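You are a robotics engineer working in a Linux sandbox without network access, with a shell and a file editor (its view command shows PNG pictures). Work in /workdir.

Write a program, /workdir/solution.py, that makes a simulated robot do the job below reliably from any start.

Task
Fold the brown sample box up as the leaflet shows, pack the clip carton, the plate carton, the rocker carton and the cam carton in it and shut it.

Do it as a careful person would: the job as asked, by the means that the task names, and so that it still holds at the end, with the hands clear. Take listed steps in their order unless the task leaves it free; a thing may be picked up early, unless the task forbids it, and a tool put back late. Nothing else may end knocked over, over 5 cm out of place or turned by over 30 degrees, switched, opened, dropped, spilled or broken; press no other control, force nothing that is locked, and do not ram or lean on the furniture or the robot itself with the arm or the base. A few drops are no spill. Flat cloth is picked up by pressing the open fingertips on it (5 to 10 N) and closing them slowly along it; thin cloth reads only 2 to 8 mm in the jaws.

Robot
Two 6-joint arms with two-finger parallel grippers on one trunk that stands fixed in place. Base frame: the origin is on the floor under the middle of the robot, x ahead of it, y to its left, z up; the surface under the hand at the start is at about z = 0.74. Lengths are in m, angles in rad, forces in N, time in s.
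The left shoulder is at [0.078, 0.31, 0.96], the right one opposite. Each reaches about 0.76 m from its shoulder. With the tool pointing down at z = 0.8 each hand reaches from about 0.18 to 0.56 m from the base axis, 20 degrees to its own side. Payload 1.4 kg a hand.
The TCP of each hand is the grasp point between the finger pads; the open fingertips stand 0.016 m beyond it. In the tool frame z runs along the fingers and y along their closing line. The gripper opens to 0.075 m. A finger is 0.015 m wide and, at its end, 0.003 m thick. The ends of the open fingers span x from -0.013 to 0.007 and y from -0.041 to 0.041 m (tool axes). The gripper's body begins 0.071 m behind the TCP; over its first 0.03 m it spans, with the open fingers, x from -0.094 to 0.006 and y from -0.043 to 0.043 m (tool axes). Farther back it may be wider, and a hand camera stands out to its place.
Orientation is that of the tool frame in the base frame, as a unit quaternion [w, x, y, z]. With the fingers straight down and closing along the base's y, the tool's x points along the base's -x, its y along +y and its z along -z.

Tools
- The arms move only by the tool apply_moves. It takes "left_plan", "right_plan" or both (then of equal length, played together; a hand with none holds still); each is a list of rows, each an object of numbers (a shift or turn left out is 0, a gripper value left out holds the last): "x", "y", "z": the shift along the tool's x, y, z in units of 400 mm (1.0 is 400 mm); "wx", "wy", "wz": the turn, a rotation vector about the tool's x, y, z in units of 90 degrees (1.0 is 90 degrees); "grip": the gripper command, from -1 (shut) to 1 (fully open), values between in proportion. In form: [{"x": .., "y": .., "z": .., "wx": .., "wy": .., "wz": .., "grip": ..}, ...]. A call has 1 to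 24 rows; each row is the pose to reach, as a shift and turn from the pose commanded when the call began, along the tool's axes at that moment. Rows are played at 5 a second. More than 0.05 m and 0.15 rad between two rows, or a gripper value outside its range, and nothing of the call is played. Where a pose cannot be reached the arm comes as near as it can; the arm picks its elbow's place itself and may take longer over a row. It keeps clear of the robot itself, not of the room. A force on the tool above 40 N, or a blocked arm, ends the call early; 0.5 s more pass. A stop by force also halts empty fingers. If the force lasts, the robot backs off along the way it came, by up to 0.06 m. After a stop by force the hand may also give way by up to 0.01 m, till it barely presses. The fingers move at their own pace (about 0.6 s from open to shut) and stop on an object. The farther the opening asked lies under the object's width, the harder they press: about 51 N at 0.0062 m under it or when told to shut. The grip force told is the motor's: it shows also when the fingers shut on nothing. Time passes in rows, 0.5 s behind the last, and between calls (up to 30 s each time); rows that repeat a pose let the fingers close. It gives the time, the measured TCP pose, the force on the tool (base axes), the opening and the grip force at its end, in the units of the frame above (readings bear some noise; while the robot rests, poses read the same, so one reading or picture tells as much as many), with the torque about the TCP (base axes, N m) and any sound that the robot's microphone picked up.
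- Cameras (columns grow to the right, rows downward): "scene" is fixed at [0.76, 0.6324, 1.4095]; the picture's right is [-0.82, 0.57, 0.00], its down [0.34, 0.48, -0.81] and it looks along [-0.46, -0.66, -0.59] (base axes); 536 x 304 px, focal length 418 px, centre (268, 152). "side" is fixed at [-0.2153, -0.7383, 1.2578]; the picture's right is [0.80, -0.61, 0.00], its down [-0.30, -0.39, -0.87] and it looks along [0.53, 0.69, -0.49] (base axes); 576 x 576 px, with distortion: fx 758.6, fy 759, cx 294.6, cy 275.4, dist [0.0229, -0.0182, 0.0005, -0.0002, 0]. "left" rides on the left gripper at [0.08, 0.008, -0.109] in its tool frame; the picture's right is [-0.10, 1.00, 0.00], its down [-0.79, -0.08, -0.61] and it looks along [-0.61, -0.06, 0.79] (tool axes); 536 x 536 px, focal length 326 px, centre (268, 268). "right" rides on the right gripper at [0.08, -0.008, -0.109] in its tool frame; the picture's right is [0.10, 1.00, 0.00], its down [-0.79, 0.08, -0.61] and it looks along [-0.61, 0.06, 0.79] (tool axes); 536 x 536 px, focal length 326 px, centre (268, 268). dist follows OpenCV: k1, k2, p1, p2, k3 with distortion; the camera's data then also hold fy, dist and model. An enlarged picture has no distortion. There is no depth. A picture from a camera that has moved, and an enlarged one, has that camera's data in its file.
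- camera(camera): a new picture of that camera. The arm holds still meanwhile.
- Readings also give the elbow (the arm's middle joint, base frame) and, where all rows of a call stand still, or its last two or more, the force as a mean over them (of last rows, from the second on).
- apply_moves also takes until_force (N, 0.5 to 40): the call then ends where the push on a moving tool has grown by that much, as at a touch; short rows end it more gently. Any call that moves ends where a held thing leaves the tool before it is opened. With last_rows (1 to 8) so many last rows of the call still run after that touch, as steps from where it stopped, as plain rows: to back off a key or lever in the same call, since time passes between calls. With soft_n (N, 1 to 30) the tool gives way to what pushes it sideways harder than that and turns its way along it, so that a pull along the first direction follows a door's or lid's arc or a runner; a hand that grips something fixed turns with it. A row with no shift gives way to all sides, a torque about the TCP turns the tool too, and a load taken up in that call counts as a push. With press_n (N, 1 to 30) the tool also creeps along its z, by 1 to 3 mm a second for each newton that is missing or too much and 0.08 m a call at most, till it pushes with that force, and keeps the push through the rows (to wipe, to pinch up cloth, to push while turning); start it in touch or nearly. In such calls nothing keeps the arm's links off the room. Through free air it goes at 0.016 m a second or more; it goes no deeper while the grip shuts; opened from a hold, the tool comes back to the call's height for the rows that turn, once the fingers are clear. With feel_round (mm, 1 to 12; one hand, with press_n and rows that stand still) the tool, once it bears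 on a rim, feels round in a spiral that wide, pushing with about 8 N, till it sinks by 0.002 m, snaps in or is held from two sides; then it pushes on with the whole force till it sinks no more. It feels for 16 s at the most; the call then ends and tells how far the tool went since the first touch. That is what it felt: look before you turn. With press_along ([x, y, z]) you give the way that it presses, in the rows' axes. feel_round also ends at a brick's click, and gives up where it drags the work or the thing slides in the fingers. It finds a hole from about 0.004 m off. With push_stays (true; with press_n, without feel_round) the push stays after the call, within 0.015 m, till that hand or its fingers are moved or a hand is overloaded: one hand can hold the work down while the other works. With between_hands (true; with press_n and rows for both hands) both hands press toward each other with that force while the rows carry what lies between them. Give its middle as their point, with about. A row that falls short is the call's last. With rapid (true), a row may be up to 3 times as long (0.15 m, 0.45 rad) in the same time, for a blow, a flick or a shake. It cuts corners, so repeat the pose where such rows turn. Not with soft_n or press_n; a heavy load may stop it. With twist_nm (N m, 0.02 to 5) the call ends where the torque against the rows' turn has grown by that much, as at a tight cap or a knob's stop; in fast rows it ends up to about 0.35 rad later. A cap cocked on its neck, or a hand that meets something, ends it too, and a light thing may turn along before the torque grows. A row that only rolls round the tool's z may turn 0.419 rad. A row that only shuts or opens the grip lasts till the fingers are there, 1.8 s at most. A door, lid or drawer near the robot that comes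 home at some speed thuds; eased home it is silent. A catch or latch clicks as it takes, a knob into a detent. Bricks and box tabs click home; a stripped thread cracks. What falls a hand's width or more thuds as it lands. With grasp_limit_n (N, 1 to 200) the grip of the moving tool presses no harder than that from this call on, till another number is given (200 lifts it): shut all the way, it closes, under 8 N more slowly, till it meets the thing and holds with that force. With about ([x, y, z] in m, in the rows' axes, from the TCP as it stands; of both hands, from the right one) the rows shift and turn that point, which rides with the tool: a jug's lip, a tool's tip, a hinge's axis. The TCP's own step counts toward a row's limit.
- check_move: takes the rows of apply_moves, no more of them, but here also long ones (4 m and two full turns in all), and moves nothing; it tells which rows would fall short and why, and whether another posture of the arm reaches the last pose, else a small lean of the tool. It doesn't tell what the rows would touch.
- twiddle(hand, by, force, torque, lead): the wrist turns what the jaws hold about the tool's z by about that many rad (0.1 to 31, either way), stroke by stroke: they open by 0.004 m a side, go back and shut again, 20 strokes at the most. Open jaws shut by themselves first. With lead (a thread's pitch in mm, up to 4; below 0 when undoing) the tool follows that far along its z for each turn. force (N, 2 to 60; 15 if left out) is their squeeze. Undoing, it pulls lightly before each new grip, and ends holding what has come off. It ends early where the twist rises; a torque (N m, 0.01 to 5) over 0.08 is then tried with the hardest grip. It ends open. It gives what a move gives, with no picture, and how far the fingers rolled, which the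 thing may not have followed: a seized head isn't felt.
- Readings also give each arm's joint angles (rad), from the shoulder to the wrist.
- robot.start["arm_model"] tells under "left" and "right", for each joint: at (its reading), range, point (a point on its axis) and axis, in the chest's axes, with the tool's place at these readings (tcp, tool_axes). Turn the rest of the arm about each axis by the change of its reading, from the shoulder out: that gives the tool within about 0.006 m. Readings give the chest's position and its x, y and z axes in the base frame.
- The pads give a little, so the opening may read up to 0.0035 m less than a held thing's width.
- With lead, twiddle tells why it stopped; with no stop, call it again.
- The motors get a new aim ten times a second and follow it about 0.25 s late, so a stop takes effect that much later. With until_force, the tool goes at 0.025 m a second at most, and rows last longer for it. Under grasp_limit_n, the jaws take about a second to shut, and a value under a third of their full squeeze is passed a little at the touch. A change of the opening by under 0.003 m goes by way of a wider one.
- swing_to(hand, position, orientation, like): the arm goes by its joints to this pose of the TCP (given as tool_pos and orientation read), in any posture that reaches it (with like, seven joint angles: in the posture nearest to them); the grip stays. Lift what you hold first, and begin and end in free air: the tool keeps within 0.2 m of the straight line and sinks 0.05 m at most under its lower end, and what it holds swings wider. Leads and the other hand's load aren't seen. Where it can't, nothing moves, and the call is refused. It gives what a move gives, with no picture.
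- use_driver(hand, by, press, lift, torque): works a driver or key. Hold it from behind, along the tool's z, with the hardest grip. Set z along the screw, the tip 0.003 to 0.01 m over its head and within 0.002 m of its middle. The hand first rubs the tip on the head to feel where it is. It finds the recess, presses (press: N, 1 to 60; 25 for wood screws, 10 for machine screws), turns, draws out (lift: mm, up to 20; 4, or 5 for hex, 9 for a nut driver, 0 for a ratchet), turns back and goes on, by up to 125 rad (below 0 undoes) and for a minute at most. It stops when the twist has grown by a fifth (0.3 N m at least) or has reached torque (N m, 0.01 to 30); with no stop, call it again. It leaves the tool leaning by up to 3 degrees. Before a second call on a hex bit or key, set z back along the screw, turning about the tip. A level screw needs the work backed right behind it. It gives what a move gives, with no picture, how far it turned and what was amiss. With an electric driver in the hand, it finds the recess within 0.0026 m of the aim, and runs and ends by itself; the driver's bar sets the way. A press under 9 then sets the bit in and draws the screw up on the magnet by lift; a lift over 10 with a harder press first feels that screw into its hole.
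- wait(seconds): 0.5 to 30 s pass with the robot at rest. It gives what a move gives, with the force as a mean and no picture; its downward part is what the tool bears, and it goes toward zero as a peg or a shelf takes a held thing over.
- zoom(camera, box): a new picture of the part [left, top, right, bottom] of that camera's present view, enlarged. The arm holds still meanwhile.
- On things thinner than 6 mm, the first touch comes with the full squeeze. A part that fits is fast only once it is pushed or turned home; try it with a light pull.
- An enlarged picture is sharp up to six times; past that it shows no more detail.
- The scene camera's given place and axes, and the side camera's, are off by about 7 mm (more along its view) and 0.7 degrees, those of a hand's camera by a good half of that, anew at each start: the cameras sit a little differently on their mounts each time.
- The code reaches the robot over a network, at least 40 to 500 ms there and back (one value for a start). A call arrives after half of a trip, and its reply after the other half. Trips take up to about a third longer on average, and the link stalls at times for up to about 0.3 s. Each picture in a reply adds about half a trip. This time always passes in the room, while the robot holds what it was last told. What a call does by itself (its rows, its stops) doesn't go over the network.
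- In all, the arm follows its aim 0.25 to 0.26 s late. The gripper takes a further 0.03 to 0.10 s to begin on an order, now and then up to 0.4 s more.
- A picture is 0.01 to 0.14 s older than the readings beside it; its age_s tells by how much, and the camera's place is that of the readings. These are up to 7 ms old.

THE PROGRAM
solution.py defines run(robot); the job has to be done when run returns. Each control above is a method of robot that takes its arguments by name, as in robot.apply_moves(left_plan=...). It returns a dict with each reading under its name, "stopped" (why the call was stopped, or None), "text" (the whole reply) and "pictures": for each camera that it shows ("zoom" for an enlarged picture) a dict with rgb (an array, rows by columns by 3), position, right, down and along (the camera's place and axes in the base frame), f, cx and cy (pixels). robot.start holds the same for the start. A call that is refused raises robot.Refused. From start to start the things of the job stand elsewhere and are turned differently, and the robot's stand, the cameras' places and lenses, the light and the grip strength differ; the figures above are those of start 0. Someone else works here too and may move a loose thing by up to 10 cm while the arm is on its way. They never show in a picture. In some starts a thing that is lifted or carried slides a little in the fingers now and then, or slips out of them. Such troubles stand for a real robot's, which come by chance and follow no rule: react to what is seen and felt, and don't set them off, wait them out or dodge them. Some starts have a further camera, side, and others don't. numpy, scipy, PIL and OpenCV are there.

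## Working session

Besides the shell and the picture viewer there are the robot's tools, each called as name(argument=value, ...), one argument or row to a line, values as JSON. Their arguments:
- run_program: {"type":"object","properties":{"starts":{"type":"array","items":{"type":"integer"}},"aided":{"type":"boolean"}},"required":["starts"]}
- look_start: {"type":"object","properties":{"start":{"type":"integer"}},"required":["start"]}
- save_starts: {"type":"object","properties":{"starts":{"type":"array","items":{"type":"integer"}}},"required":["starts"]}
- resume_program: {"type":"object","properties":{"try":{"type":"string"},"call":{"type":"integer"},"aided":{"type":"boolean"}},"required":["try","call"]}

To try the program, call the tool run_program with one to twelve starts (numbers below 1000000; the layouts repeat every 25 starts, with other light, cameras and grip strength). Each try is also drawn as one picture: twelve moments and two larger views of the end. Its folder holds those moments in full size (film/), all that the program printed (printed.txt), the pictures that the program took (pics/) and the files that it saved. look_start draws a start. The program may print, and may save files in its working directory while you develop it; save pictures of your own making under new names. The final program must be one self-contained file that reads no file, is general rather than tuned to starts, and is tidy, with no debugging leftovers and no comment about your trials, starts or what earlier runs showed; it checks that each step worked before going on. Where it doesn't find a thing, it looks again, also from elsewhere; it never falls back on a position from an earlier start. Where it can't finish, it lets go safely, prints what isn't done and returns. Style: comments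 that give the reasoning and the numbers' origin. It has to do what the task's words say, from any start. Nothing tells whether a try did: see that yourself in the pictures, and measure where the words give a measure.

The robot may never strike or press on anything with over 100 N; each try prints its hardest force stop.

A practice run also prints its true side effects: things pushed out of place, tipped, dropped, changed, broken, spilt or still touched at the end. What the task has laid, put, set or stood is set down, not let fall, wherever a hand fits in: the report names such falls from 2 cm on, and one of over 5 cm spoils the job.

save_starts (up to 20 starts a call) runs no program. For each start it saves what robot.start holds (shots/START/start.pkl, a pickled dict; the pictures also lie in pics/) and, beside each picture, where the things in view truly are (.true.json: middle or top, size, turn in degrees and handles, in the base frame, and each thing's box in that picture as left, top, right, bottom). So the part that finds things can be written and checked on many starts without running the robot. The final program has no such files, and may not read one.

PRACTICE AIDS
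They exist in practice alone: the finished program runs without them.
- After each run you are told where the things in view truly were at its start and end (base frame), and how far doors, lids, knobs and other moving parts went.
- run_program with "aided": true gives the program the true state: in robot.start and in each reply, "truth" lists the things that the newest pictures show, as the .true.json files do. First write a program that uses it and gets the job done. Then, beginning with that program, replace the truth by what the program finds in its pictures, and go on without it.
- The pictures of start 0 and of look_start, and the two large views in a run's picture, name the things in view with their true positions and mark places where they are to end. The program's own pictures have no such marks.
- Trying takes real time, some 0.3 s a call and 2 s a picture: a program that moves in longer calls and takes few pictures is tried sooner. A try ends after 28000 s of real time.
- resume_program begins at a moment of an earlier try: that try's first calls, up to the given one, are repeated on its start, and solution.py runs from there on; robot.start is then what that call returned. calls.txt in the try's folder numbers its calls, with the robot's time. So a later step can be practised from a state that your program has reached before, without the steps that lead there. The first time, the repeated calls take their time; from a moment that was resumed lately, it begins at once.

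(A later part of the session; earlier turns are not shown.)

run_program(
  starts=[150,151,152,154,156,159,162,166],
  aided=true,
)

```text
start 150: the program ran to its end; ended at 1296 s after 719 calls; force stops 2, the hardest at 40 N; side effects: none; picture: runs/069_start150/film.png
truly, at the start (base frame, m): brown sample box middle [0.317, -0.194, 0.741], turned 133.0 degrees; clip carton middle [0.49, -0.001, 0.75], turned 163.0 degrees; brown sample box inside top [0.315, -0.195, 0.743], turned 133.0 degrees; plate carton middle [0.35, 0.058, 0.75], turned -57.0 degrees; rocker carton middle [0.539, 0.073, 0.75], turned -168.0 degrees; cam carton middle [0.445, 0.105, 0.75], turned 134.0 degrees; brown sample box left side middle [0.384, -0.267, 0.741], turned to 0.0 degrees (shut 90.0, open 0.0); brown sample box back wall middle [0.244, -0.261, 0.741], turned to -0.0 degrees (shut 90.0, open 0.0); brown sample box front wall middle [0.39, -0.127, 0.741], turned to -0.0 degrees (shut 90.0, open 0.0); brown sample box left back ear middle [0.311, -0.333, 0.741], turned to 0.0 degrees (shut 90.0, open 0.0); brown sample box right side middle [0.25, -0.121, 0.741], turned to 0.0 degrees (shut 90.0, open 0.0); brown sample box left front ear middle [0.459, -0.198, 0.741], turned to -0.0 degrees (shut 90.0, open 0.0); leaflet middle [0.532, -0.296, 0.873], turned -138.0 degrees; brown sample box wall top middle [0.409, -0.109, 0.741], turned to -0.0 degrees (shut 90.0, open 0.0); brown sample box right front ear middle [0.325, -0.052, 0.741], turned to -0.0 degrees (shut 90.0, open 0.0); brown sample box inner wall middle [0.428, -0.092, 0.741], turned to 0.0 degrees (shut 90.0, open 0.0)
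truly, at the end (base frame, m): brown sample box middle [0.312, -0.024, 0.741], turned 175.0 degrees; clip carton middle [0.506, 0.267, 0.75], turned -180.0 degrees; brown sample box inside top [0.311, -0.025, 0.743], turned 175.0 degrees; plate carton middle [0.282, -0.498, 0.75], turned -180.0 degrees; rocker carton middle [0.584, 0.237, 0.75], turned -180.0 degrees; cam carton middle [0.583, 0.131, 0.75], turned 180.0 degrees; brown sample box lid flap middle [0.287, -0.298, 0.79], turned to 27.2 degrees (shut 90.0, open 0.0); brown sample box left lid wing middle [0.372, -0.22, 0.781], turned to 69.2 degrees (shut 90.0, open 0.0); brown sample box lid middle [0.295, -0.214, 0.765], turned to -1.6 degrees (shut 90.0, open 0.0); brown sample box right lid wing middle [0.218, -0.206, 0.782], turned to 73.6 degrees (shut 90.0, open 0.0); leaflet middle [0.539, -0.31, 0.873], turned -135.0 degrees; brown sample box back wall middle [0.303, -0.122, 0.746], turned to 12.7 degrees (shut 90.0, open 0.0); brown sample box left back ear middle [0.357, -0.1, 0.765], turned to 92.0 degrees (shut 90.0, open 0.0); brown sample box right back ear middle [0.254, -0.091, 0.765], turned to 91.6 degrees (shut 90.0, open 0.0); brown sample box wall top middle [0.318, 0.05, 0.787], turned to 78.0 degrees (shut 90.0, open 0.0); brown sample box front wall middle [0.318, 0.053, 0.764], turned to 89.5 degrees (shut 90.0, open 0.0)
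truly, parts that move: brown sample box left side turns from 90 (shut) to 0 (open) degrees: 0 at the start, 0 to 125.4 on the way, 88.6 at the end; brown sample box back wall turns from 90 (shut) to 0 (open) degrees: -0 at the start, -0.2 to 40.6 on the way, 12.7 at the end; brown sample box front wall turns from 90 (shut) to 0 (open) degrees: -0 at the start, -0.2 to 92.9 on the way, 89.5 at the end; brown sample box left back ear turns from 90 (shut) to 0 (open) degrees: 0 at the start, -1.3 to 172 on the way, 92 at the end; brown sample box right side turns from 90 (shut) to 0 (open) degrees: 0 at the start, 0 to 132.4 on the way, 88.6 at the end; brown sample box left front ear turns from 90 (shut) to 0 (open) degrees: -0 at the start, -1.3 to 169.6 on the way, 89.6 at the end; brown sample box wall top turns from 90 (shut) to 0 (open) degrees: -0 at the start, -0.1 to 79.8 on the way, 78 at the end; brown sample box right front ear turns from 90 (shut) to 0 (open) degrees: -0 at the start, -0 to 170.1 on the way, 89.6 at the end
Setback at the right lid wing: stopped in row 2 (right hand): the force on the tool passed its limit at 40 N (the readings are from after the stop); the commanded pose is now the measured one
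Setback at the back wall: stopped in row 9 (left hand): the force on the tool passed its limit at 40 N (the readings are from after the stop); the commanded pose is now the measured one
Not done: the clip carton is not packed; the plate carton is not packed; the rocker carton is not packed; the cam carton is not packed; the right lid wing is not folded home; the back wall is not folded home; the lid is not folded home

start 151: the program ran to its end; ended at 1273 s after 795 calls; force stops 1, the hardest at 40 N; side effects: none; picture: runs/069_start151/film.png
truly, at the start (base frame, m): brown sample box middle [0.363, -0.128, 0.741], turned 132.0 degrees; clip carton middle [0.607, 0.066, 0.75], turned 123.0 degrees; brown sample box inside top [0.362, -0.129, 0.743], turned 132.0 degrees; plate carton middle [0.458, 0.108, 0.75], turned -107.0 degrees; rocker carton middle [0.611, -0.043, 0.75], turned 123.0 degrees; cam carton middle [0.587, 0.16, 0.75], turned -11.0 degrees; brown sample box back wall middle [0.289, -0.194, 0.741], turned to -0.0 degrees (shut 90.0, open 0.0); brown sample box left side middle [0.429, -0.202, 0.741], turned to 0.0 degrees (shut 90.0, open 0.0); brown sample box left back ear middle [0.356, -0.268, 0.741], turned to 0.0 degrees (shut 90.0, open 0.0); brown sample box right side middle [0.297, -0.054, 0.741], turned to 0.0 degrees (shut 90.0, open 0.0); brown sample box front wall middle [0.437, -0.062, 0.741], turned to -0.0 degrees (shut 90.0, open 0.0); brown sample box right back ear middle [0.224, -0.12, 0.741], turned to 0.0 degrees (shut 90.0, open 0.0); brown sample box left front ear middle [0.505, -0.134, 0.741], turned to -0.0 degrees (shut 90.0, open 0.0); brown sample box wall top middle [0.456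, -0.045, 0.741], turned to -0.0 degrees (shut 90.0, open 0.0); brown sample box lid middle [0.219, -0.257, 0.741], turned to 0.0 degrees (shut 90.0, open 0.0); brown sample box left lid wing middle [0.277, -0.325, 0.741], turned to 0.0 degrees (shut 90.0, open 0.0)
truly, at the end (base frame, m): brown sample box middle [0.372, -0.001, 0.741], turned 179.0 degrees; clip carton middle [0.34, 0.028, 0.753], turned 178.0 degrees; brown sample box inside top [0.372, -0.002, 0.743], turned 179.0 degrees; plate carton middle [0.403, 0.025, 0.753], turned 179.0 degrees; rocker carton middle [0.336, -0.032, 0.753], turned 180.0 degrees; cam carton middle [0.396, -0.032, 0.753], turned -1.0 degrees; leaflet middle [0.615, -0.282, 0.873], turned -135.0 degrees; brown sample box wall top middle [0.374, 0.073, 0.787], turned to 77.5 degrees (shut 90.0, open 0.0); brown sample box back wall middle [0.371, -0.078, 0.764], turned to 87.8 degrees (shut 90.0, open 0.0); brown sample box right front ear middle [0.326, 0.074, 0.764], turned to 89.6 degrees (shut 90.0, open 0.0); brown sample box right back ear middle [0.32, -0.073, 0.764], turned to 90.4 degrees (shut 90.0, open 0.0); brown sample box front wall middle [0.374, 0.076, 0.764], turned to 89.5 degrees (shut 90.0, open 0.0); brown sample box inner wall middle [0.374, 0.069, 0.766], turned to 101.4 degrees (shut 90.0, open 0.0); brown sample box lid flap middle [0.374, 0.065, 0.767], turned to 86.9 degrees (shut 90.0, open 0.0); brown sample box left back ear middle [0.422, -0.074, 0.764], turned to 90.4 degrees (shut 90.0, open 0.0); brown sample box left front ear middle [0.422, 0.072, 0.764], turned to 89.6 degrees (shut 90.0, open 0.0)
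truly, parts that move: brown sample box back wall turns from 90 (shut) to 0 (open) degrees: -0 at the start, -0.5 to 87.8 on the way, 87.8 at the end; brown sample box left side turns from 90 (shut) to 0 (open) degrees: 0 at the start, 0 to 122 on the way, 89.2 at the end; brown sample box left back ear turns from 90 (shut) to 0 (open) degrees: 0 at the start, 0 to 172 on the way, 90.4 at the end; brown sample box right side turns from 90 (shut) to 0 (open) degrees: 0 at the start, 0 to 130.9 on the way, 89.2 at the end; brown sample box front wall turns from 90 (shut) to 0 (open) degrees: -0 at the start, -0.1 to 92.8 on the way, 89.5 at the end; brown sample box right back ear turns from 90 (shut) to 0 (open) degrees: 0 at the start, 0 to 172 on the way, 90.4 at the end; brown sample box left front ear turns from 90 (shut) to 0 (open) degrees: -0 at the start, -0 to 165.8 on the way, 89.6 at the end; brown sample box wall top turns from 90 (shut) to 0 (open) degrees: -0 at the start, -0 to 79.4 on the way, 77.5 at the end
Setback at the right lid wing: stopped in row 4 (right hand): the force on the tool passed its limit at 40 N (the readings are from after the stop); the commanded pose is now the measured one
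Setback at the clip carton: the box has been moved
The box is folded, packed and shut.

start 152: the program ran to its end; ended at 1346 s after 754 calls; force stops 0; side effects: none; picture: runs/069_start152/film.png
truly, at the start (base frame, m): brown sample box middle [0.364, -0.184, 0.741], turned 180.0 degrees; clip carton middle [0.63, 0.226, 0.75], turned 122.0 degrees; brown sample box inside top [0.364, -0.186, 0.743], turned 180.0 degrees; plate carton middle [0.537, 0.124, 0.75], turned -75.0 degrees; rocker carton middle [0.395, 0.051, 0.75], turned -22.0 degrees; cam carton middle [0.465, 0.154, 0.75], turned -69.0 degrees; module grid middle [0.37, 0.58, 0.744], turned -89.0 degrees; brown sample box front wall middle [0.365, -0.085, 0.741], turned to -0.0 degrees (shut 90.0, open 0.0); brown sample box right side middle [0.265, -0.183, 0.741], turned to -0.0 degrees (shut 90.0, open 0.0); cap nut middle [0.365, 0.41, 0.748], turned -90.0 degrees; brown sample box left side middle [0.463, -0.185, 0.741], turned to -0.0 degrees (shut 90.0, open 0.0); brown sample box back wall middle [0.363, -0.283, 0.741], turned to -0.0 degrees (shut 90.0, open 0.0); brown sample box wall top middle [0.365, -0.059, 0.741], turned to -0.0 degrees (shut 90.0, open 0.0); brown sample box right front ear middle [0.266, -0.082, 0.741], turned to -0.0 degrees (shut 90.0, open 0.0); brown sample box inner wall middle [0.365, -0.033, 0.741], turned to 0.0 degrees (shut 90.0, open 0.0); brown sample box left front ear middle [0.464, -0.083, 0.741], turned to -0.0 degrees (shut 90.0, open 0.0)
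truly, at the end (base frame, m): brown sample box middle [0.376, -0.157, 0.741], turned -160.0 degrees; clip carton middle [0.358, -0.194, 0.753], turned 19.0 degrees; brown sample box inside top [0.376, -0.158, 0.743], turned -160.0 degrees; plate carton middle [0.337, -0.139, 0.753], turned -161.0 degrees; rocker carton middle [0.423, -0.176, 0.753], turned 19.0 degrees; cam carton middle [0.401, -0.118, 0.753], turned -162.0 degrees; cap nut middle [0.365, 0.35, 0.748], turned -90.0 degrees; cap nut middle [0.365, 0.41, 0.748], turned -90.0 degrees; brown sample box right back ear middle [0.353, -0.243, 0.764], turned to 90.6 degrees (shut 90.0, open 0.0); dimmer knob middle [0.43, 0.35, 0.747], turned -90.0 degrees; lamp lens middle [0.43, 0.41, 0.746], turned -90.0 degrees; brown sample box back wall middle [0.403, -0.229, 0.764], turned to 87.3 degrees (shut 90.0, open 0.0); brown sample box right lid wing middle [0.31, -0.185, 0.769], turned to 89.8 degrees (shut 90.0, open 0.0); brown sample box right side middle [0.304, -0.183, 0.764], turned to 89.1 degrees (shut 90.0, open 0.0); brown sample box lid middle [0.378, -0.163, 0.786], turned to 92.6 degrees (shut 90.0, open 0.0); rocker middle [0.505, 0.359, 0.747], turned -94.0 degrees
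truly, parts that move: brown sample box front wall turns from 90 (shut) to 0 (open) degrees: -0 at the start, -0.1 to 90.7 on the way, 89.5 at the end; brown sample box right side turns from 90 (shut) to 0 (open) degrees: -0 at the start, -0 to 134.6 on the way, 89.1 at the end; brown sample box left side turns from 90 (shut) to 0 (open) degrees: -0 at the start, -0 to 133.2 on the way, 89.1 at the end; brown sample box back wall turns from 90 (shut) to 0 (open) degrees: -0 at the start, -0.5 to 87.3 on the way, 87.3 at the end; brown sample box wall top turns from 90 (shut) to 0 (open) degrees: -0 at the start, -0.2 to 79.7 on the way, 77.4 at the end; brown sample box right front ear turns from 90 (shut) to 0 (open) degrees: -0 at the start, -0.5 to 160.2 on the way, 89.6 at the end; brown sample box inner wall turns from 90 (shut) to 0 (open) degrees: 0 at the start, 0 to 122.5 on the way, 101.4 at the end; brown sample box left front ear turns from 90 (shut) to 0 (open) degrees: -0 at the start, -0.1 to 165.6 on the way, 89.6 at the end
Setback at the clip carton: the box has been moved
The box is folded, packed and shut.

start 154: the program ran to its end; ended at 838 s after 495 calls; force stops 2, the hardest at 40 N; side effects: none; picture: runs/069_start154/film.png
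truly, at the start (base frame, m): brown sample box middle [0.409, -0.086, 0.741], turned 156.0 degrees; clip carton middle [0.741, -0.04, 0.75], turned 171.0 degrees; brown sample box inside top [0.409, -0.088, 0.743], turned 156.0 degrees; plate carton middle [0.606, 0.015, 0.75], turned 131.0 degrees; rocker carton middle [0.612, -0.086, 0.75], turned -23.0 degrees; cam carton middle [0.654, 0.162, 0.75], turned -26.0 degrees; brown sample box right back ear middle [0.279, -0.135, 0.741], turned to 0.0 degrees (shut 90.0, open 0.0); brown sample box right front ear middle [0.361, 0.047, 0.741], turned to -0.0 degrees (shut 90.0, open 0.0); brown sample box back wall middle [0.369, -0.177, 0.741], turned to -0.0 degrees (shut 90.0, open 0.0); brown sample box right side middle [0.319, -0.045, 0.741], turned to 0.0 degrees (shut 90.0, open 0.0); brown sample box right lid wing middle [0.247, -0.228, 0.741], turned to 0.0 degrees (shut 90.0, open 0.0); brown sample box lid middle [0.33, -0.262, 0.741], turned to 0.0 degrees (shut 90.0, open 0.0); brown sample box inner wall middle [0.472, 0.051, 0.741], turned to 0.0 degrees (shut 90.0, open 0.0); brown sample box wall top middle [0.461, 0.028, 0.741], turned to -0.0 degrees (shut 90.0, open 0.0); brown sample box front wall middle [0.45, 0.004, 0.741], turned to -0.0 degrees (shut 90.0, open 0.0); brown sample box left back ear middle [0.459, -0.217, 0.741], turned to 0.0 degrees (shut 90.0, open 0.0)
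truly, at the end (base frame, m): brown sample box middle [0.381, -0.123, 0.742], turned 157.0 degrees; clip carton middle [0.741, -0.04, 0.75], turned 171.0 degrees; brown sample box inside top [0.38, -0.125, 0.743], turned 157.0 degrees; plate carton middle [0.606, 0.015, 0.75], turned 131.0 degrees; rocker carton middle [0.327, -0.498, 0.75], turned 1.0 degrees; cam carton middle [0.654, 0.162, 0.75], turned -26.0 degrees; brown sample box lid flap middle [0.268, -0.382, 0.742], turned to 0.1 degrees (shut 90.0, open 0.0); brown sample box lid middle [0.304, -0.3, 0.741], turned to 0.0 degrees (shut 90.0, open 0.0); brown sample box left lid wing middle [0.385, -0.338, 0.742], turned to 0.2 degrees (shut 90.0, open 0.0); brown sample box right lid wing middle [0.221, -0.268, 0.742], turned to 0.2 degrees (shut 90.0, open 0.0); brown sample box left back ear middle [0.404, -0.212, 0.769], turned to 91.2 degrees (shut 90.0, open 0.0); brown sample box back wall middle [0.341, -0.214, 0.742], turned to -0.0 degrees (shut 90.0, open 0.0); brown sample box right back ear middle [0.3, -0.166, 0.769], turned to 93.0 degrees (shut 90.0, open 0.0); leaflet middle [0.592, -0.336, 0.873], turned -140.0 degrees; brown sample box left side middle [0.456, -0.156, 0.764], turned to 76.2 degrees (shut 90.0, open 0.0); brown sample box right side middle [0.306, -0.091, 0.764], turned to 76.8 degrees (shut 90.0, open 0.0)
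truly, parts that move: brown sample box right back ear turns from 90 (shut) to 0 (open) degrees: 0 at the start, -0.2 to 172 on the way, 93 at the end; brown sample box right front ear turns from 90 (shut) to 0 (open) degrees: -0 at the start, -0.1 to 166 on the way, 87.7 at the end; brown sample box back wall turns from 90 (shut) to 0 (open) degrees: -0 at the start, -0.1 to 0.2 on the way, -0 at the end; brown sample box right side turns from 90 (shut) to 0 (open) degrees: 0 at the start, 0 to 133.7 on the way, 76.8 at the end; brown sample box right lid wing turns from 90 (shut) to 0 (open) degrees: 0 at the start, 0 to 0.2 on the way, 0.2 at the end; brown sample box lid turns from 90 (shut) to 0 (open) degrees: 0 at the start, -0.2 to 0.1 on the way, 0 at the end; brown sample box inner wall turns from 90 (shut) to 0 (open) degrees: 0 at the start, 0 to 14.4 on the way, 3.2 at the end; brown sample box wall top turns from 90 (shut) to 0 (open) degrees: -0 at the start, -0.1 to 43.3 on the way, 22.1 at the end
Setback at the right side: stopped in row 3 (right hand): the force on the tool passed its limit at 40 N (the readings are from after the stop); the commanded pose is now the measured one
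Setback at the right side: stopped in row 3 (right hand): the force on the tool passed its limit at 40 N (the readings are from after the stop); the commanded pose is now the measured one
Setback at the front wall: the front wall is not in the jaws
Setback: the front wall is out of reach wherever the box lies
Setback: the front wall is out of reach wherever the box lies
Setback: the front wall is out of reach wherever the box lies
Setback: the front wall is out of reach wherever the box lies
Setback: the front wall is out of reach wherever the box lies
Setback: the front wall is out of reach wherever the box lies
Not done: the clip carton is not packed; the plate carton is not packed; the rocker carton is not packed; the cam carton is not packed; the front wall is not folded home; the right lid wing is not folded home; the left lid wing is not folded home; the lid flap is not folded home; the back wall is not folded home; the lid is not folded home

start 156: the program ran to its end; ended at 1933 s after 902 calls; force stops 2, the hardest at 40 N; side effects: none; picture: runs/069_start156/film.png
truly, at the start (base frame, m): brown sample box middle [0.474, -0.226, 0.741], turned 176.0 degrees; clip carton middle [0.486, 0.208, 0.75], turned -140.0 degrees; brown sample box inside top [0.474, -0.228, 0.743], turned 176.0 degrees; plate carton middle [0.382, 0.039, 0.75], turned 161.0 degrees; rocker carton middle [0.536, 0.083, 0.75], turned 108.0 degrees; cam carton middle [0.512, 0.0, 0.75], turned -116.0 degrees; cap nut middle [0.365, 0.35, 0.748], turned -90.0 degrees; brown sample box right front ear middle [0.383, -0.117, 0.741], turned to -0.0 degrees (shut 90.0, open 0.0); dimmer knob middle [0.43, 0.35, 0.747], turned -90.0 degrees; brown sample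 box right side middle [0.375, -0.219, 0.741], turned to 0.0 degrees (shut 90.0, open 0.0); rocker middle [0.505, 0.303, 0.747], turned -84.0 degrees; brown sample box inner wall middle [0.485, -0.076, 0.741], turned to 0.0 degrees (shut 90.0, open 0.0); brown sample box wall top middle [0.483, -0.101, 0.741], turned to -0.0 degrees (shut 90.0, open 0.0); brown sample box front wall middle [0.481, -0.127, 0.741], turned to -0.0 degrees (shut 90.0, open 0.0); rocker middle [0.505, 0.359, 0.747], turned -94.0 degrees; lamp lens middle [0.43, 0.41, 0.746], turned -90.0 degrees
truly, at the end (base frame, m): brown sample box middle [0.469, 0.034, 0.741], turned -163.0 degrees; clip carton middle [0.426, 0.05, 0.753], turned -165.0 degrees; brown sample box inside top [0.469, 0.032, 0.743], turned -163.0 degrees; plate carton middle [0.502, 0.011, 0.753], turned -164.0 degrees; rocker carton middle [0.435, -0.005, 0.753], turned -164.0 degrees; cam carton middle [0.48, 0.064, 0.753], turned -163.0 degrees; cap nut middle [0.365, 0.35, 0.748], turned -90.0 degrees; dimmer knob middle [0.43, 0.35, 0.747], turned -90.0 degrees; lamp lens middle [0.43, 0.41, 0.746], turned -90.0 degrees; rocker middle [0.505, 0.359, 0.747], turned -94.0 degrees; rocker middle [0.505, 0.415, 0.747], turned -87.0 degrees; rocker middle [0.505, 0.303, 0.747], turned -84.0 degrees; module grid middle [0.37, 0.58, 0.744], turned -89.0 degrees; back box middle [0.485, 0.58, 0.774], turned -90.0 degrees; earth bar middle [0.585, 0.375, 0.747], turned -86.0 degrees; brown sample box wall top middle [0.447, 0.104, 0.787], turned to 81.8 degrees (shut 90.0, open 0.0)
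truly, parts that move: brown sample box right front ear turns from 90 (shut) to 0 (open) degrees: -0 at the start, -1.1 to 164 on the way, 89.6 at the end; brown sample box right side turns from 90 (shut) to 0 (open) degrees: 0 at the start, 0 to 133.7 on the way, 88.8 at the end; brown sample box inner wall turns from 90 (shut) to 0 (open) degrees: 0 at the start, 0 to 121.4 on the way, 97.2 at the end; brown sample box wall top turns from 90 (shut) to 0 (open) degrees: -0 at the start, -0 to 81.8 on the way, 81.8 at the end; brown sample box front wall turns from 90 (shut) to 0 (open) degrees: -0 at the start, -0.1 to 91.9 on the way, 89.4 at the end; brown sample box right back ear turns from 90 (shut) to 0 (open) degrees: 0 at the start, -1.2 to 172 on the way, 88.6 at the end; brown sample box back wall turns from 90 (shut) to 0 (open) degrees: -0 at the start, -0.3 to 90.6 on the way, 50.9 at the end; brown sample box left side turns from 90 (shut) to 0 (open) degrees: 0 at the start, 0 to 135 on the way, 88.8 at the end
Setback at the right lid wing: stopped in row 2 (right hand): the force on the tool passed its limit at 40 N (the readings are from after the stop); the commanded pose is now the measured one
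Setback at the right lid wing: stopped in row 2 (right hand): the force on the tool passed its limit at 40 N (the readings are from after the stop); the commanded pose is now the measured one
Setback at the cam carton: the fingers did not get to their place (lower)
Not done: the lid is not folded home

start 159: the program ran to its end; ended at 1894 s after 955 calls; force stops 3, the hardest at 40 N; side effects: none; picture: runs/069_start159/film.png
truly, at the start (base frame, m): brown sample box middle [0.518, -0.032, 0.742], turned 128.0 degrees; clip carton middle [0.496, 0.16, 0.75], turned -147.0 degrees; brown sample box inside top [0.517, -0.033, 0.743], turned 128.0 degrees; plate carton middle [0.698, 0.14, 0.75], turned 147.0 degrees; rocker carton middle [0.583, 0.202, 0.75], turned 82.0 degrees; cam carton middle [0.646, 0.255, 0.75], turned -18.0 degrees; brown sample box right lid wing middle [0.309, -0.082, 0.742], turned to 0.0 degrees (shut 90.0, open 0.0); brown sample box lid middle [0.366, -0.15, 0.742], turned to 0.0 degrees (shut 90.0, open 0.0); brown sample box lid flap middle [0.295, -0.205, 0.742], turned to 0.0 degrees (shut 90.0, open 0.0); brown sample box right back ear middle [0.38, -0.014, 0.742], turned to 0.0 degrees (shut 90.0, open 0.0); brown sample box back wall middle [0.44, -0.093, 0.742], turned to -0.0 degrees (shut 90.0, open 0.0); brown sample box left lid wing middle [0.418, -0.223, 0.742], turned to 0.0 degrees (shut 90.0, open 0.0); brown sample box right side middle [0.458, 0.046, 0.742], turned to 0.0 degrees (shut 90.0, open 0.0); brown sample box right front ear middle [0.538, 0.109, 0.741], turned to -0.0 degrees (shut 90.0, open 0.0); brown sample box left back ear middle [0.501, -0.171, 0.742], turned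 to 0.0 degrees (shut 90.0, open 0.0); brown sample box left side middle [0.579, -0.11, 0.742], turned to -0.0 degrees (shut 90.0, open 0.0)
truly, at the end (base frame, m): brown sample box middle [0.374, 0.007, 0.741], turned -174.0 degrees; clip carton middle [0.334, -0.008, 0.753], turned -178.0 degrees; brown sample box inside top [0.374, 0.006, 0.743], turned -174.0 degrees; plate carton middle [0.324, 0.034, 0.753], turned -178.0 degrees; rocker carton middle [0.4, 0.042, 0.753], turned 15.0 degrees; cam carton middle [0.4, -0.004, 0.753], turned 20.0 degrees; leaflet middle [0.599, -0.323, 0.873], turned -134.0 degrees; brown sample box lid middle [0.384, -0.081, 0.847], turned to 50.8 degrees (shut 90.0, open 0.0); brown sample box right lid wing middle [0.31, -0.072, 0.846], turned to 87.0 degrees (shut 90.0, open 0.0); brown sample box lid flap middle [0.38, -0.048, 0.918], turned to 73.9 degrees (shut 90.0, open 0.0); brown sample box wall top middle [0.366, 0.08, 0.787], turned to 81.7 degrees (shut 90.0, open 0.0); brown sample box front wall middle [0.365, 0.084, 0.764], turned to 89.4 degrees (shut 90.0, open 0.0); brown sample box right front ear middle [0.318, 0.075, 0.765], turned to 89.6 degrees (shut 90.0, open 0.0); brown sample box inner wall middle [0.366, 0.077, 0.765], turned to 97.3 degrees (shut 90.0, open 0.0); brown sample box left front ear middle [0.414, 0.086, 0.765], turned to 89.6 degrees (shut 90.0, open 0.0); brown sample box back wall middle [0.384, -0.083, 0.759], turned to 51.5 degrees (shut 90.0, open 0.0)
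truly, parts that move: brown sample box right lid wing turns from 90 (shut) to 0 (open) degrees: 0 at the start, 0 to 121.3 on the way, 87 at the end; brown sample box lid turns from 90 (shut) to 0 (open) degrees: 0 at the start, -0.9 to 84.7 on the way, 50.8 at the end; brown sample box lid flap turns from 90 (shut) to 0 (open) degrees: 0 at the start, 0 to 129 on the way, 73.9 at the end; brown sample box right back ear turns from 90 (shut) to 0 (open) degrees: 0 at the start, 0 to 172 on the way, 88.5 at the end; brown sample box back wall turns from 90 (shut) to 0 (open) degrees: -0 at the start, -0.3 to 86.3 on the way, 51.5 at the end; brown sample box left lid wing turns from 90 (shut) to 0 (open) degrees: 0 at the start, 0 to 125.5 on the way, 89.4 at the end; brown sample box right side turns from 90 (shut) to 0 (open) degrees: 0 at the start, 0 to 131.3 on the way, 88.7 at the end; brown sample box right front ear turns from 90 (shut) to 0 (open) degrees: -0 at the start, -0 to 164.7 on the way, 89.6 at the end
Setback at the right side: stopped in row 3 (right hand): the force on the tool passed its limit at 40 N (the readings are from after the stop); the commanded pose is now the measured one
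Setback at the right side: stopped in row 6 (right hand): the force on the tool passed its limit at 40 N (the readings are from after the stop); the commanded pose is now the measured one
Setback at the left side: stopped in row 6 (right hand): the force on the tool passed its limit at 40 N (the readings are from after the stop); the commanded pose is now the measured one
Not done: the lid is not folded home

start 162: the program ran to its end; ended at 1271 s after 780 calls; force stops 2, the hardest at 40 N; side effects: none; picture: runs/069_start162/film.png
truly, at the start (base frame, m): brown sample box middle [0.263, 0.242, 0.741], turned 180.0 degrees; clip carton middle [0.426, 0.407, 0.75], turned 130.0 degrees; brown sample box inside top [0.263, 0.24, 0.743], turned 180.0 degrees; plate carton middle [0.455, 0.228, 0.75], turned 55.0 degrees; rocker carton middle [0.545, 0.504, 0.75], turned -163.0 degrees; cam carton middle [0.289, 0.506, 0.75], turned -24.0 degrees; brown sample box lid middle [0.262, 0.049, 0.741], turned to 0.0 degrees (shut 90.0, open 0.0); cap nut middle [0.265, 0.65, 0.748], turned -90.0 degrees; brown sample box left lid wing middle [0.351, 0.045, 0.741], turned to 0.0 degrees (shut 90.0, open 0.0); brown sample box lid flap middle [0.261, -0.041, 0.741], turned to 0.0 degrees (shut 90.0, open 0.0); brown sample box right lid wing middle [0.173, 0.046, 0.741], turned to 0.0 degrees (shut 90.0, open 0.0); brown sample box back wall middle [0.262, 0.143, 0.741], turned to -0.0 degrees (shut 90.0, open 0.0); cap nut middle [0.265, 0.71, 0.748], turned -90.0 degrees; dimmer knob middle [0.33, 0.65, 0.747], turned -90.0 degrees; brown sample box left back ear middle [0.361, 0.143, 0.741], turned to 0.0 degrees (shut 90.0, open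 0.0); brown sample box right back ear middle [0.163, 0.144, 0.741], turned to 0.0 degrees (shut 90.0, open 0.0)
truly, at the end (base frame, m): brown sample box middle [0.4, 0.065, 0.741], turned -162.0 degrees; clip carton middle [0.378, 0.025, 0.753], turned -163.0 degrees; brown sample box inside top [0.401, 0.063, 0.743], turned -162.0 degrees; plate carton middle [0.433, 0.044, 0.753], turned 17.0 degrees; rocker carton middle [0.357, 0.08, 0.753], turned -163.0 degrees; cam carton middle [0.419, 0.101, 0.753], turned 12.0 degrees; brown sample box wall top middle [0.378, 0.135, 0.787], turned to 77.8 degrees (shut 90.0, open 0.0); brown sample box front wall middle [0.377, 0.138, 0.764], turned to 89.5 degrees (shut 90.0, open 0.0); brown sample box left front ear middle [0.424, 0.149, 0.764], turned to 89.6 degrees (shut 90.0, open 0.0); brown sample box inner wall middle [0.379, 0.131, 0.766], turned to 101.1 degrees (shut 90.0, open 0.0); brown sample box lid flap middle [0.38, 0.127, 0.767], turned to 87.1 degrees (shut 90.0, open 0.0); rocker middle [0.405, 0.603, 0.747], turned -84.0 degrees; dimmer knob middle [0.33, 0.65, 0.747], turned -90.0 degrees; cap nut middle [0.265, 0.65, 0.748], turned -90.0 degrees; brown sample box lid middle [0.402, 0.058, 0.786], turned to 92.6 degrees (shut 90.0, open 0.0); rocker middle [0.405, 0.659, 0.747], turned -94.0 degrees
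truly, parts that move: brown sample box lid turns from 90 (shut) to 0 (open) degrees: 0 at the start, -3.6 to 92.6 on the way, 92.6 at the end; brown sample box left lid wing turns from 90 (shut) to 0 (open) degrees: 0 at the start, 0 to 129 on the way, 90.3 at the end; brown sample box lid flap turns from 90 (shut) to 0 (open) degrees: 0 at the start, 0 to 104.1 on the way, 87.1 at the end; brown sample box right lid wing turns from 90 (shut) to 0 (open) degrees: 0 at the start, 0 to 123.7 on the way, 89.4 at the end; brown sample box back wall turns from 90 (shut) to 0 (open) degrees: -0 at the start, -0.3 to 87.8 on the way, 87.8 at the end; brown sample box left back ear turns from 90 (shut) to 0 (open) degrees: 0 at the start, 0 to 172 on the way, 89.8 at the end; brown sample box right back ear turns from 90 (shut) to 0 (open) degrees: 0 at the start, -1.5 to 172 on the way, 90.6 at the end; brown sample box inner wall turns from 90 (shut) to 0 (open) degrees: 0 at the start, 0 to 119.6 on the way, 101.1 at the end
Setback at the left side: stopped in row 6 (left hand): the force on the tool passed its limit at 40 N (the readings are from after the stop); the commanded pose is now the measured one
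Setback at the right lid wing: stopped in row 2 (right hand): the force on the tool passed its limit at 40 N (the readings are from after the stop); the commanded pose is now the measured one
The box is folded, packed and shut.

start 166: the program ran to its end; ended at 1464 s after 829 calls; force stops 1, the hardest at 40 N; side effects: none; picture: runs/069_start166/film.png
truly, at the start (base frame, m): brown sample box middle [0.306, -0.087, 0.741], turned 120.0 degrees; clip carton middle [0.566, 0.257, 0.75], turned 39.0 degrees; brown sample box inside top [0.305, -0.088, 0.743], turned 120.0 degrees; plate carton middle [0.496, 0.146, 0.75], turned 88.0 degrees; rocker carton middle [0.654, -0.031, 0.75], turned 163.0 degrees; cam carton middle [0.387, 0.129, 0.75], turned 162.0 degrees; brown sample box right front ear middle [0.345, 0.05, 0.741], turned to -0.0 degrees (shut 90.0, open 0.0); brown sample box back wall middle [0.221, -0.137, 0.741], turned to -0.0 degrees (shut 90.0, open 0.0); brown sample box right side middle [0.256, -0.001, 0.741], turned to 0.0 degrees (shut 90.0, open 0.0); brown sample box right back ear middle [0.171, -0.051, 0.741], turned to 0.0 degrees (shut 90.0, open 0.0); brown sample box left side middle [0.356, -0.173, 0.741], turned to 0.0 degrees (shut 90.0, open 0.0); brown sample box left back ear middle [0.271, -0.222, 0.741], turned to 0.0 degrees (shut 90.0, open 0.0); brown sample box front wall middle [0.392, -0.037, 0.741], turned to -0.0 degrees (shut 90.0, open 0.0); brown sample box lid middle [0.139, -0.184, 0.741], turned to 0.0 degrees (shut 90.0, open 0.0); brown sample box inner wall middle [0.437, -0.011, 0.741], turned to 0.0 degrees (shut 90.0, open 0.0); brown sample box wall top middle [0.415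, -0.024, 0.741], turned to -0.0 degrees (shut 90.0, open 0.0)
truly, at the end (base frame, m): brown sample box middle [0.371, -0.057, 0.741], turned 143.0 degrees; clip carton middle [0.636, 0.216, 0.75], turned 34.0 degrees; brown sample box inside top [0.37, -0.059, 0.743], turned 143.0 degrees; plate carton middle [0.323, -0.059, 0.753], turned 144.0 degrees; rocker carton middle [0.657, -0.032, 0.75], turned 162.0 degrees; cam carton middle [0.363, -0.02, 0.753], turned 143.0 degrees; brown sample box left lid wing middle [0.317, -0.248, 0.794], turned to 92.6 degrees (shut 90.0, open 0.0); brown sample box lid flap middle [0.218, -0.263, 0.816], turned to 70.6 degrees (shut 90.0, open 0.0); leaflet middle [0.475, -0.314, 0.873], turned -129.0 degrees; brown sample box lid middle [0.259, -0.208, 0.776], turned to -0.1 degrees (shut 90.0, open 0.0); brown sample box right lid wing middle [0.204, -0.164, 0.793], turned to 97.5 degrees (shut 90.0, open 0.0); brown sample box left back ear middle [0.369, -0.146, 0.765], turned to 92.6 degrees (shut 90.0, open 0.0); brown sample box back wall middle [0.312, -0.136, 0.748], turned to 17.5 degrees (shut 90.0, open 0.0); brown sample box right back ear middle [0.286, -0.085, 0.764], turned to 90.0 degrees (shut 90.0, open 0.0); brown sample box left side middle [0.433, -0.103, 0.764], turned to 88.6 degrees (shut 90.0, open 0.0); cap nut middle [0.612, 0.308, 0.748], turned -135.0 degrees
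truly, parts that move: brown sample box right front ear turns from 90 (shut) to 0 (open) degrees: -0 at the start, -0.3 to 170.3 on the way, 89.6 at the end; brown sample box back wall turns from 90 (shut) to 0 (open) degrees: -0 at the start, -0.2 to 17.5 on the way, 17.5 at the end; brown sample box right side turns from 90 (shut) to 0 (open) degrees: 0 at the start, 0 to 134.2 on the way, 89.1 at the end; brown sample box right back ear turns from 90 (shut) to 0 (open) degrees: 0 at the start, -0.1 to 172 on the way, 90 at the end; brown sample box left side turns from 90 (shut) to 0 (open) degrees: 0 at the start, 0 to 128.7 on the way, 88.6 at the end; brown sample box left back ear turns from 90 (shut) to 0 (open) degrees: 0 at the start, -1 to 171.7 on the way, 92.6 at the end; brown sample box front wall turns from 90 (shut) to 0 (open) degrees: -0 at the start, -0.1 to 92.8 on the way, 89.5 at the end; brown sample box lid turns from 90 (shut) to 0 (open) degrees: 0 at the start, -0.4 to 10.4 on the way, -0.1 at the end
Setback at the front wall: stopped in row 1 (right hand): the arm was blocked; the commanded pose is now the measured one
Setback at the left lid wing: stopped in row 1 (right hand): the force on the tool passed its limit at 40 N (the readings are from after the stop); the commanded pose is now the measured one
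Not done: the clip carton is not packed; the rocker carton is not packed; the lid is not folded home
```

View /workdir/runs/069_start152/film.png

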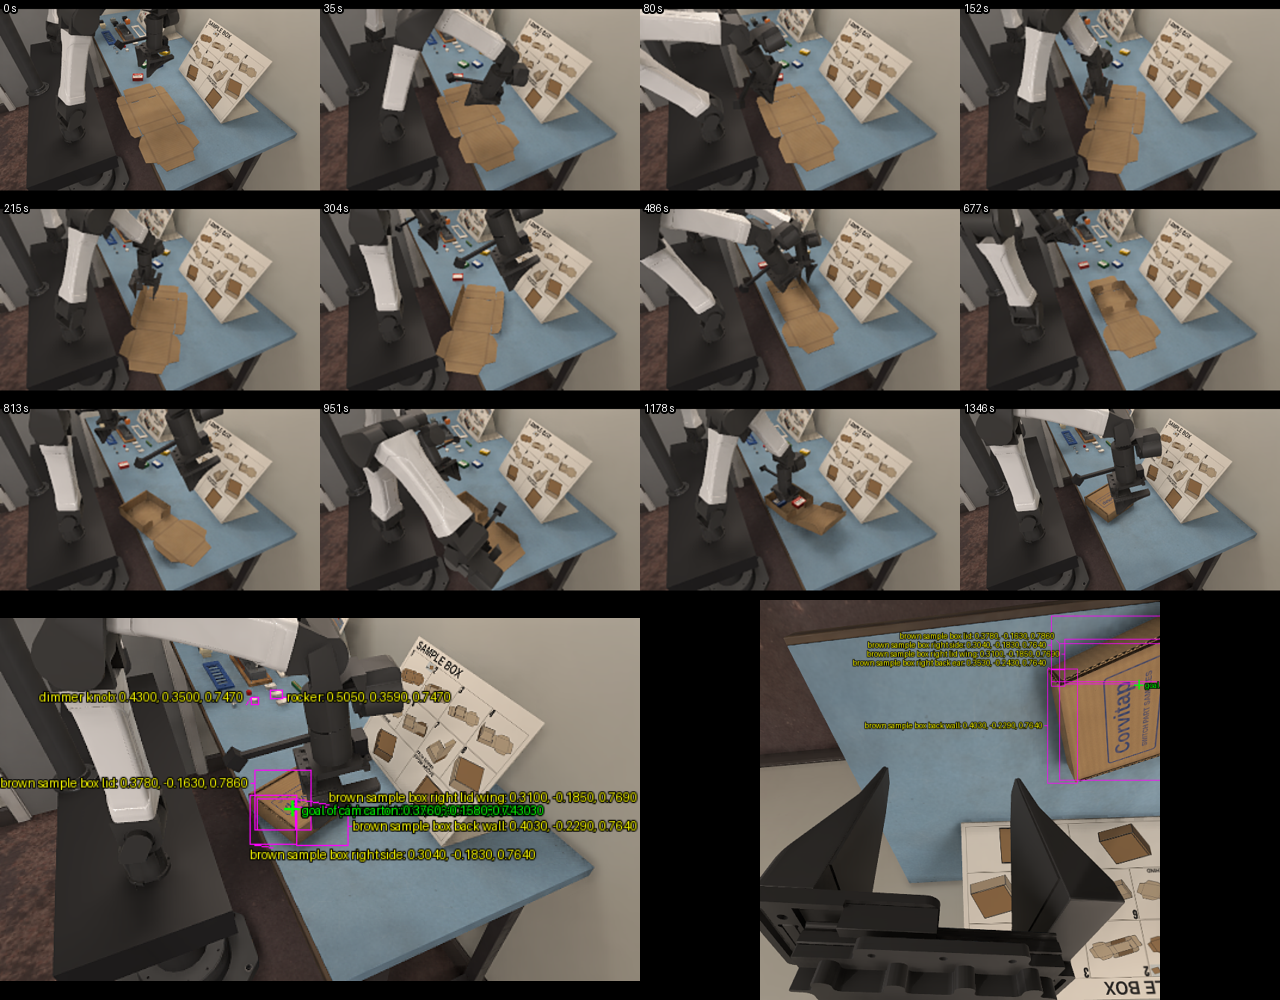

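```bash
cd /workdir; for r in 150 154 156 159 166; do echo == $r; tail -n 3 runs/069_start$r/log.txt | cut -c1-200; done; grep -B3 -h "NOTE stopped.*limit" runs/069_start*/log.txt | grep -v "^--" | sed 's/: the force on.*//' | cut -c1-90 | head -60
```

```text
== 150
  => 279,-505,-8 {} OFF 35,-541,-13 TRUE {Llid wing: 69, lid flap: 27, Rlid wing: 74}
GAVE UP too many (Carry, plate)
end 1296s real 1063s calls 719
== 154
    look 2: [0.0, 0.01] [0.5 0.4 0.1] [(51, (0.9)), (27, (1.4)), (77, (0.5))]
WORK the front wall is out of reach wherever the box lies
end 838s real 807s calls 495
== 156
  => 469,32,17 {back wall: 51, lid flap: 67, Lside: 91} 
GAVE UP too many (Shut, lid)
end 1932s real 1570s calls 902
== 159
  => 378,8,7 {back wall: 50, lid: 53, lid flap: 73, Lback ear: 92, Llid wing: 93, Rlid wing: 86} 
GAVE UP too many (Shut, lid)
end 1894s real 1480s calls 955
== 166
  => 661,-36,-18 {} 
GAVE UP too many (Drag, rocker)
end 1464s real 1279s calls 829
#481 Pinch Rlid wing r39 cam -90 lean 2>-180 x-79 | 
    near: err -1,3,3 gap 75/75 sq 0 F 1,1,1 
    press: err -2,1,-4 gap 75/75 sq 0 F 0,-1,19 
  NOTE stopped in row 2 (Rhand)
#668 LiftLid back wall r19 cam -90 lean 0>90 x72 | cam -176 lean 32>150 x-31 
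    down: err -1,2,0 gap 45/45 sq 0 F 0,0,2 
    grip: err 0,1,-1 gap 3/3 sq 12 F 1,0,-1 
  NOTE stopped in row 9 (Lhand)
#425 Pinch Rlid wing r53 cam -90 lean 2>-180 x-79 | 
    near: err 0,0,2 gap 75/75 sq 0 F -1,-1,0 
    press: err -3,0,-5 gap 75/75 sq 0 F 0,-1,19 
  NOTE stopped in row 4 (Rhand)
#117 Pinch Rside r30 cam -90 lean 0>-180 x-87 | 
    near: err 1,1,3 gap 75/75 sq 0 F 0,2,1 
    press: err -1,0,-2 gap 74/75 sq 0 F -1,-2,22 
  NOTE stopped in row 3 (Rhand)
#145 Pinch Rside r40 cam -90 lean 8>-90 x-85 | 
    near: err 0,2,3 gap 75/75 sq 0 F 0,0,2 
    press: err -2,-1,-3 gap 75/75 sq 0 F -1,-2,20 
  NOTE stopped in row 3 (Rhand)
#475 Pinch Rlid wing r41 cam -90 lean 2>-180 x-79 | 
    near: err 2,1,3 gap 74/75 sq 0 F 0,-2,1 
    press: err -1,0,0 gap 75/75 sq 1 F -1,-1,22 
  NOTE stopped in row 2 (Rhand)
#490 Pinch Rlid wing r44 cam -90 lean 8>-106 x-79 | 
    near: err 0,0,4 gap 74/75 sq 0 F 0,0,2 
    press: err -2,-2,-1 gap 75/75 sq 0 F 0,-1,22 
  NOTE stopped in row 2 (Rhand)
#157 Pinch Rside r31 cam -90 lean 0>-180 x-68 | 
    near: err 0,1,2 gap 73/75 sq 0 F -2,-3,1 
    press: err -2,1,-3 gap 73/75 sq 0 F -1,1,20 
  NOTE stopped in row 3 (Rhand)
    near: err -1,0,1 gap 75/75 sq 0 F 1,0,1 
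    press: err -3,-1,-3 gap 75/75 sq 0 F 0,1,21 
    grip: err 3,-1,-2 gap 55/65 sq 0 F -1,2,21 
  NOTE stopped in row 6 (Rhand)
    near: err 1,2,4 gap 75/75 sq 0 F -3,-3,0 
    press: err 0,2,-4 gap 75/75 sq 0 F 0,0,20 
    grip: err -7,3,-4 gap 56/67 sq 0 F 1,-1,20 
  NOTE stopped in row 6 (Rhand)
    near: err -2,-1,2 gap 75/75 sq 0 F 1,0,1 
    press: err 0,-3,0 gap 75/75 sq 0 F -1,1,22 
    grip: err -6,-4,-1 gap 56/64 sq 0 F 3,-3,21 
  NOTE stopped in row 6 (Lhand)
#437 Pinch Rlid wing r41 cam -90 lean 2>-180 x-79 | 
    near: err 0,2,1 gap 75/75 sq 0 F 0,-2,1 
    press: err -2,1,-4 gap 75/75 sq 0 F 0,1,18 
  NOTE stopped in row 2 (Rhand)
#514 Pinch Llid wing r6 cam -90 lean 2>-0 x79 | 
    near: err 2,0,4 gap 73/75 sq 0 F 0,0,0 
    press: err 2,0,1 gap 73/75 sq 0 F -2,0,23 
  NOTE stopped in row 1 (Rhand)
```

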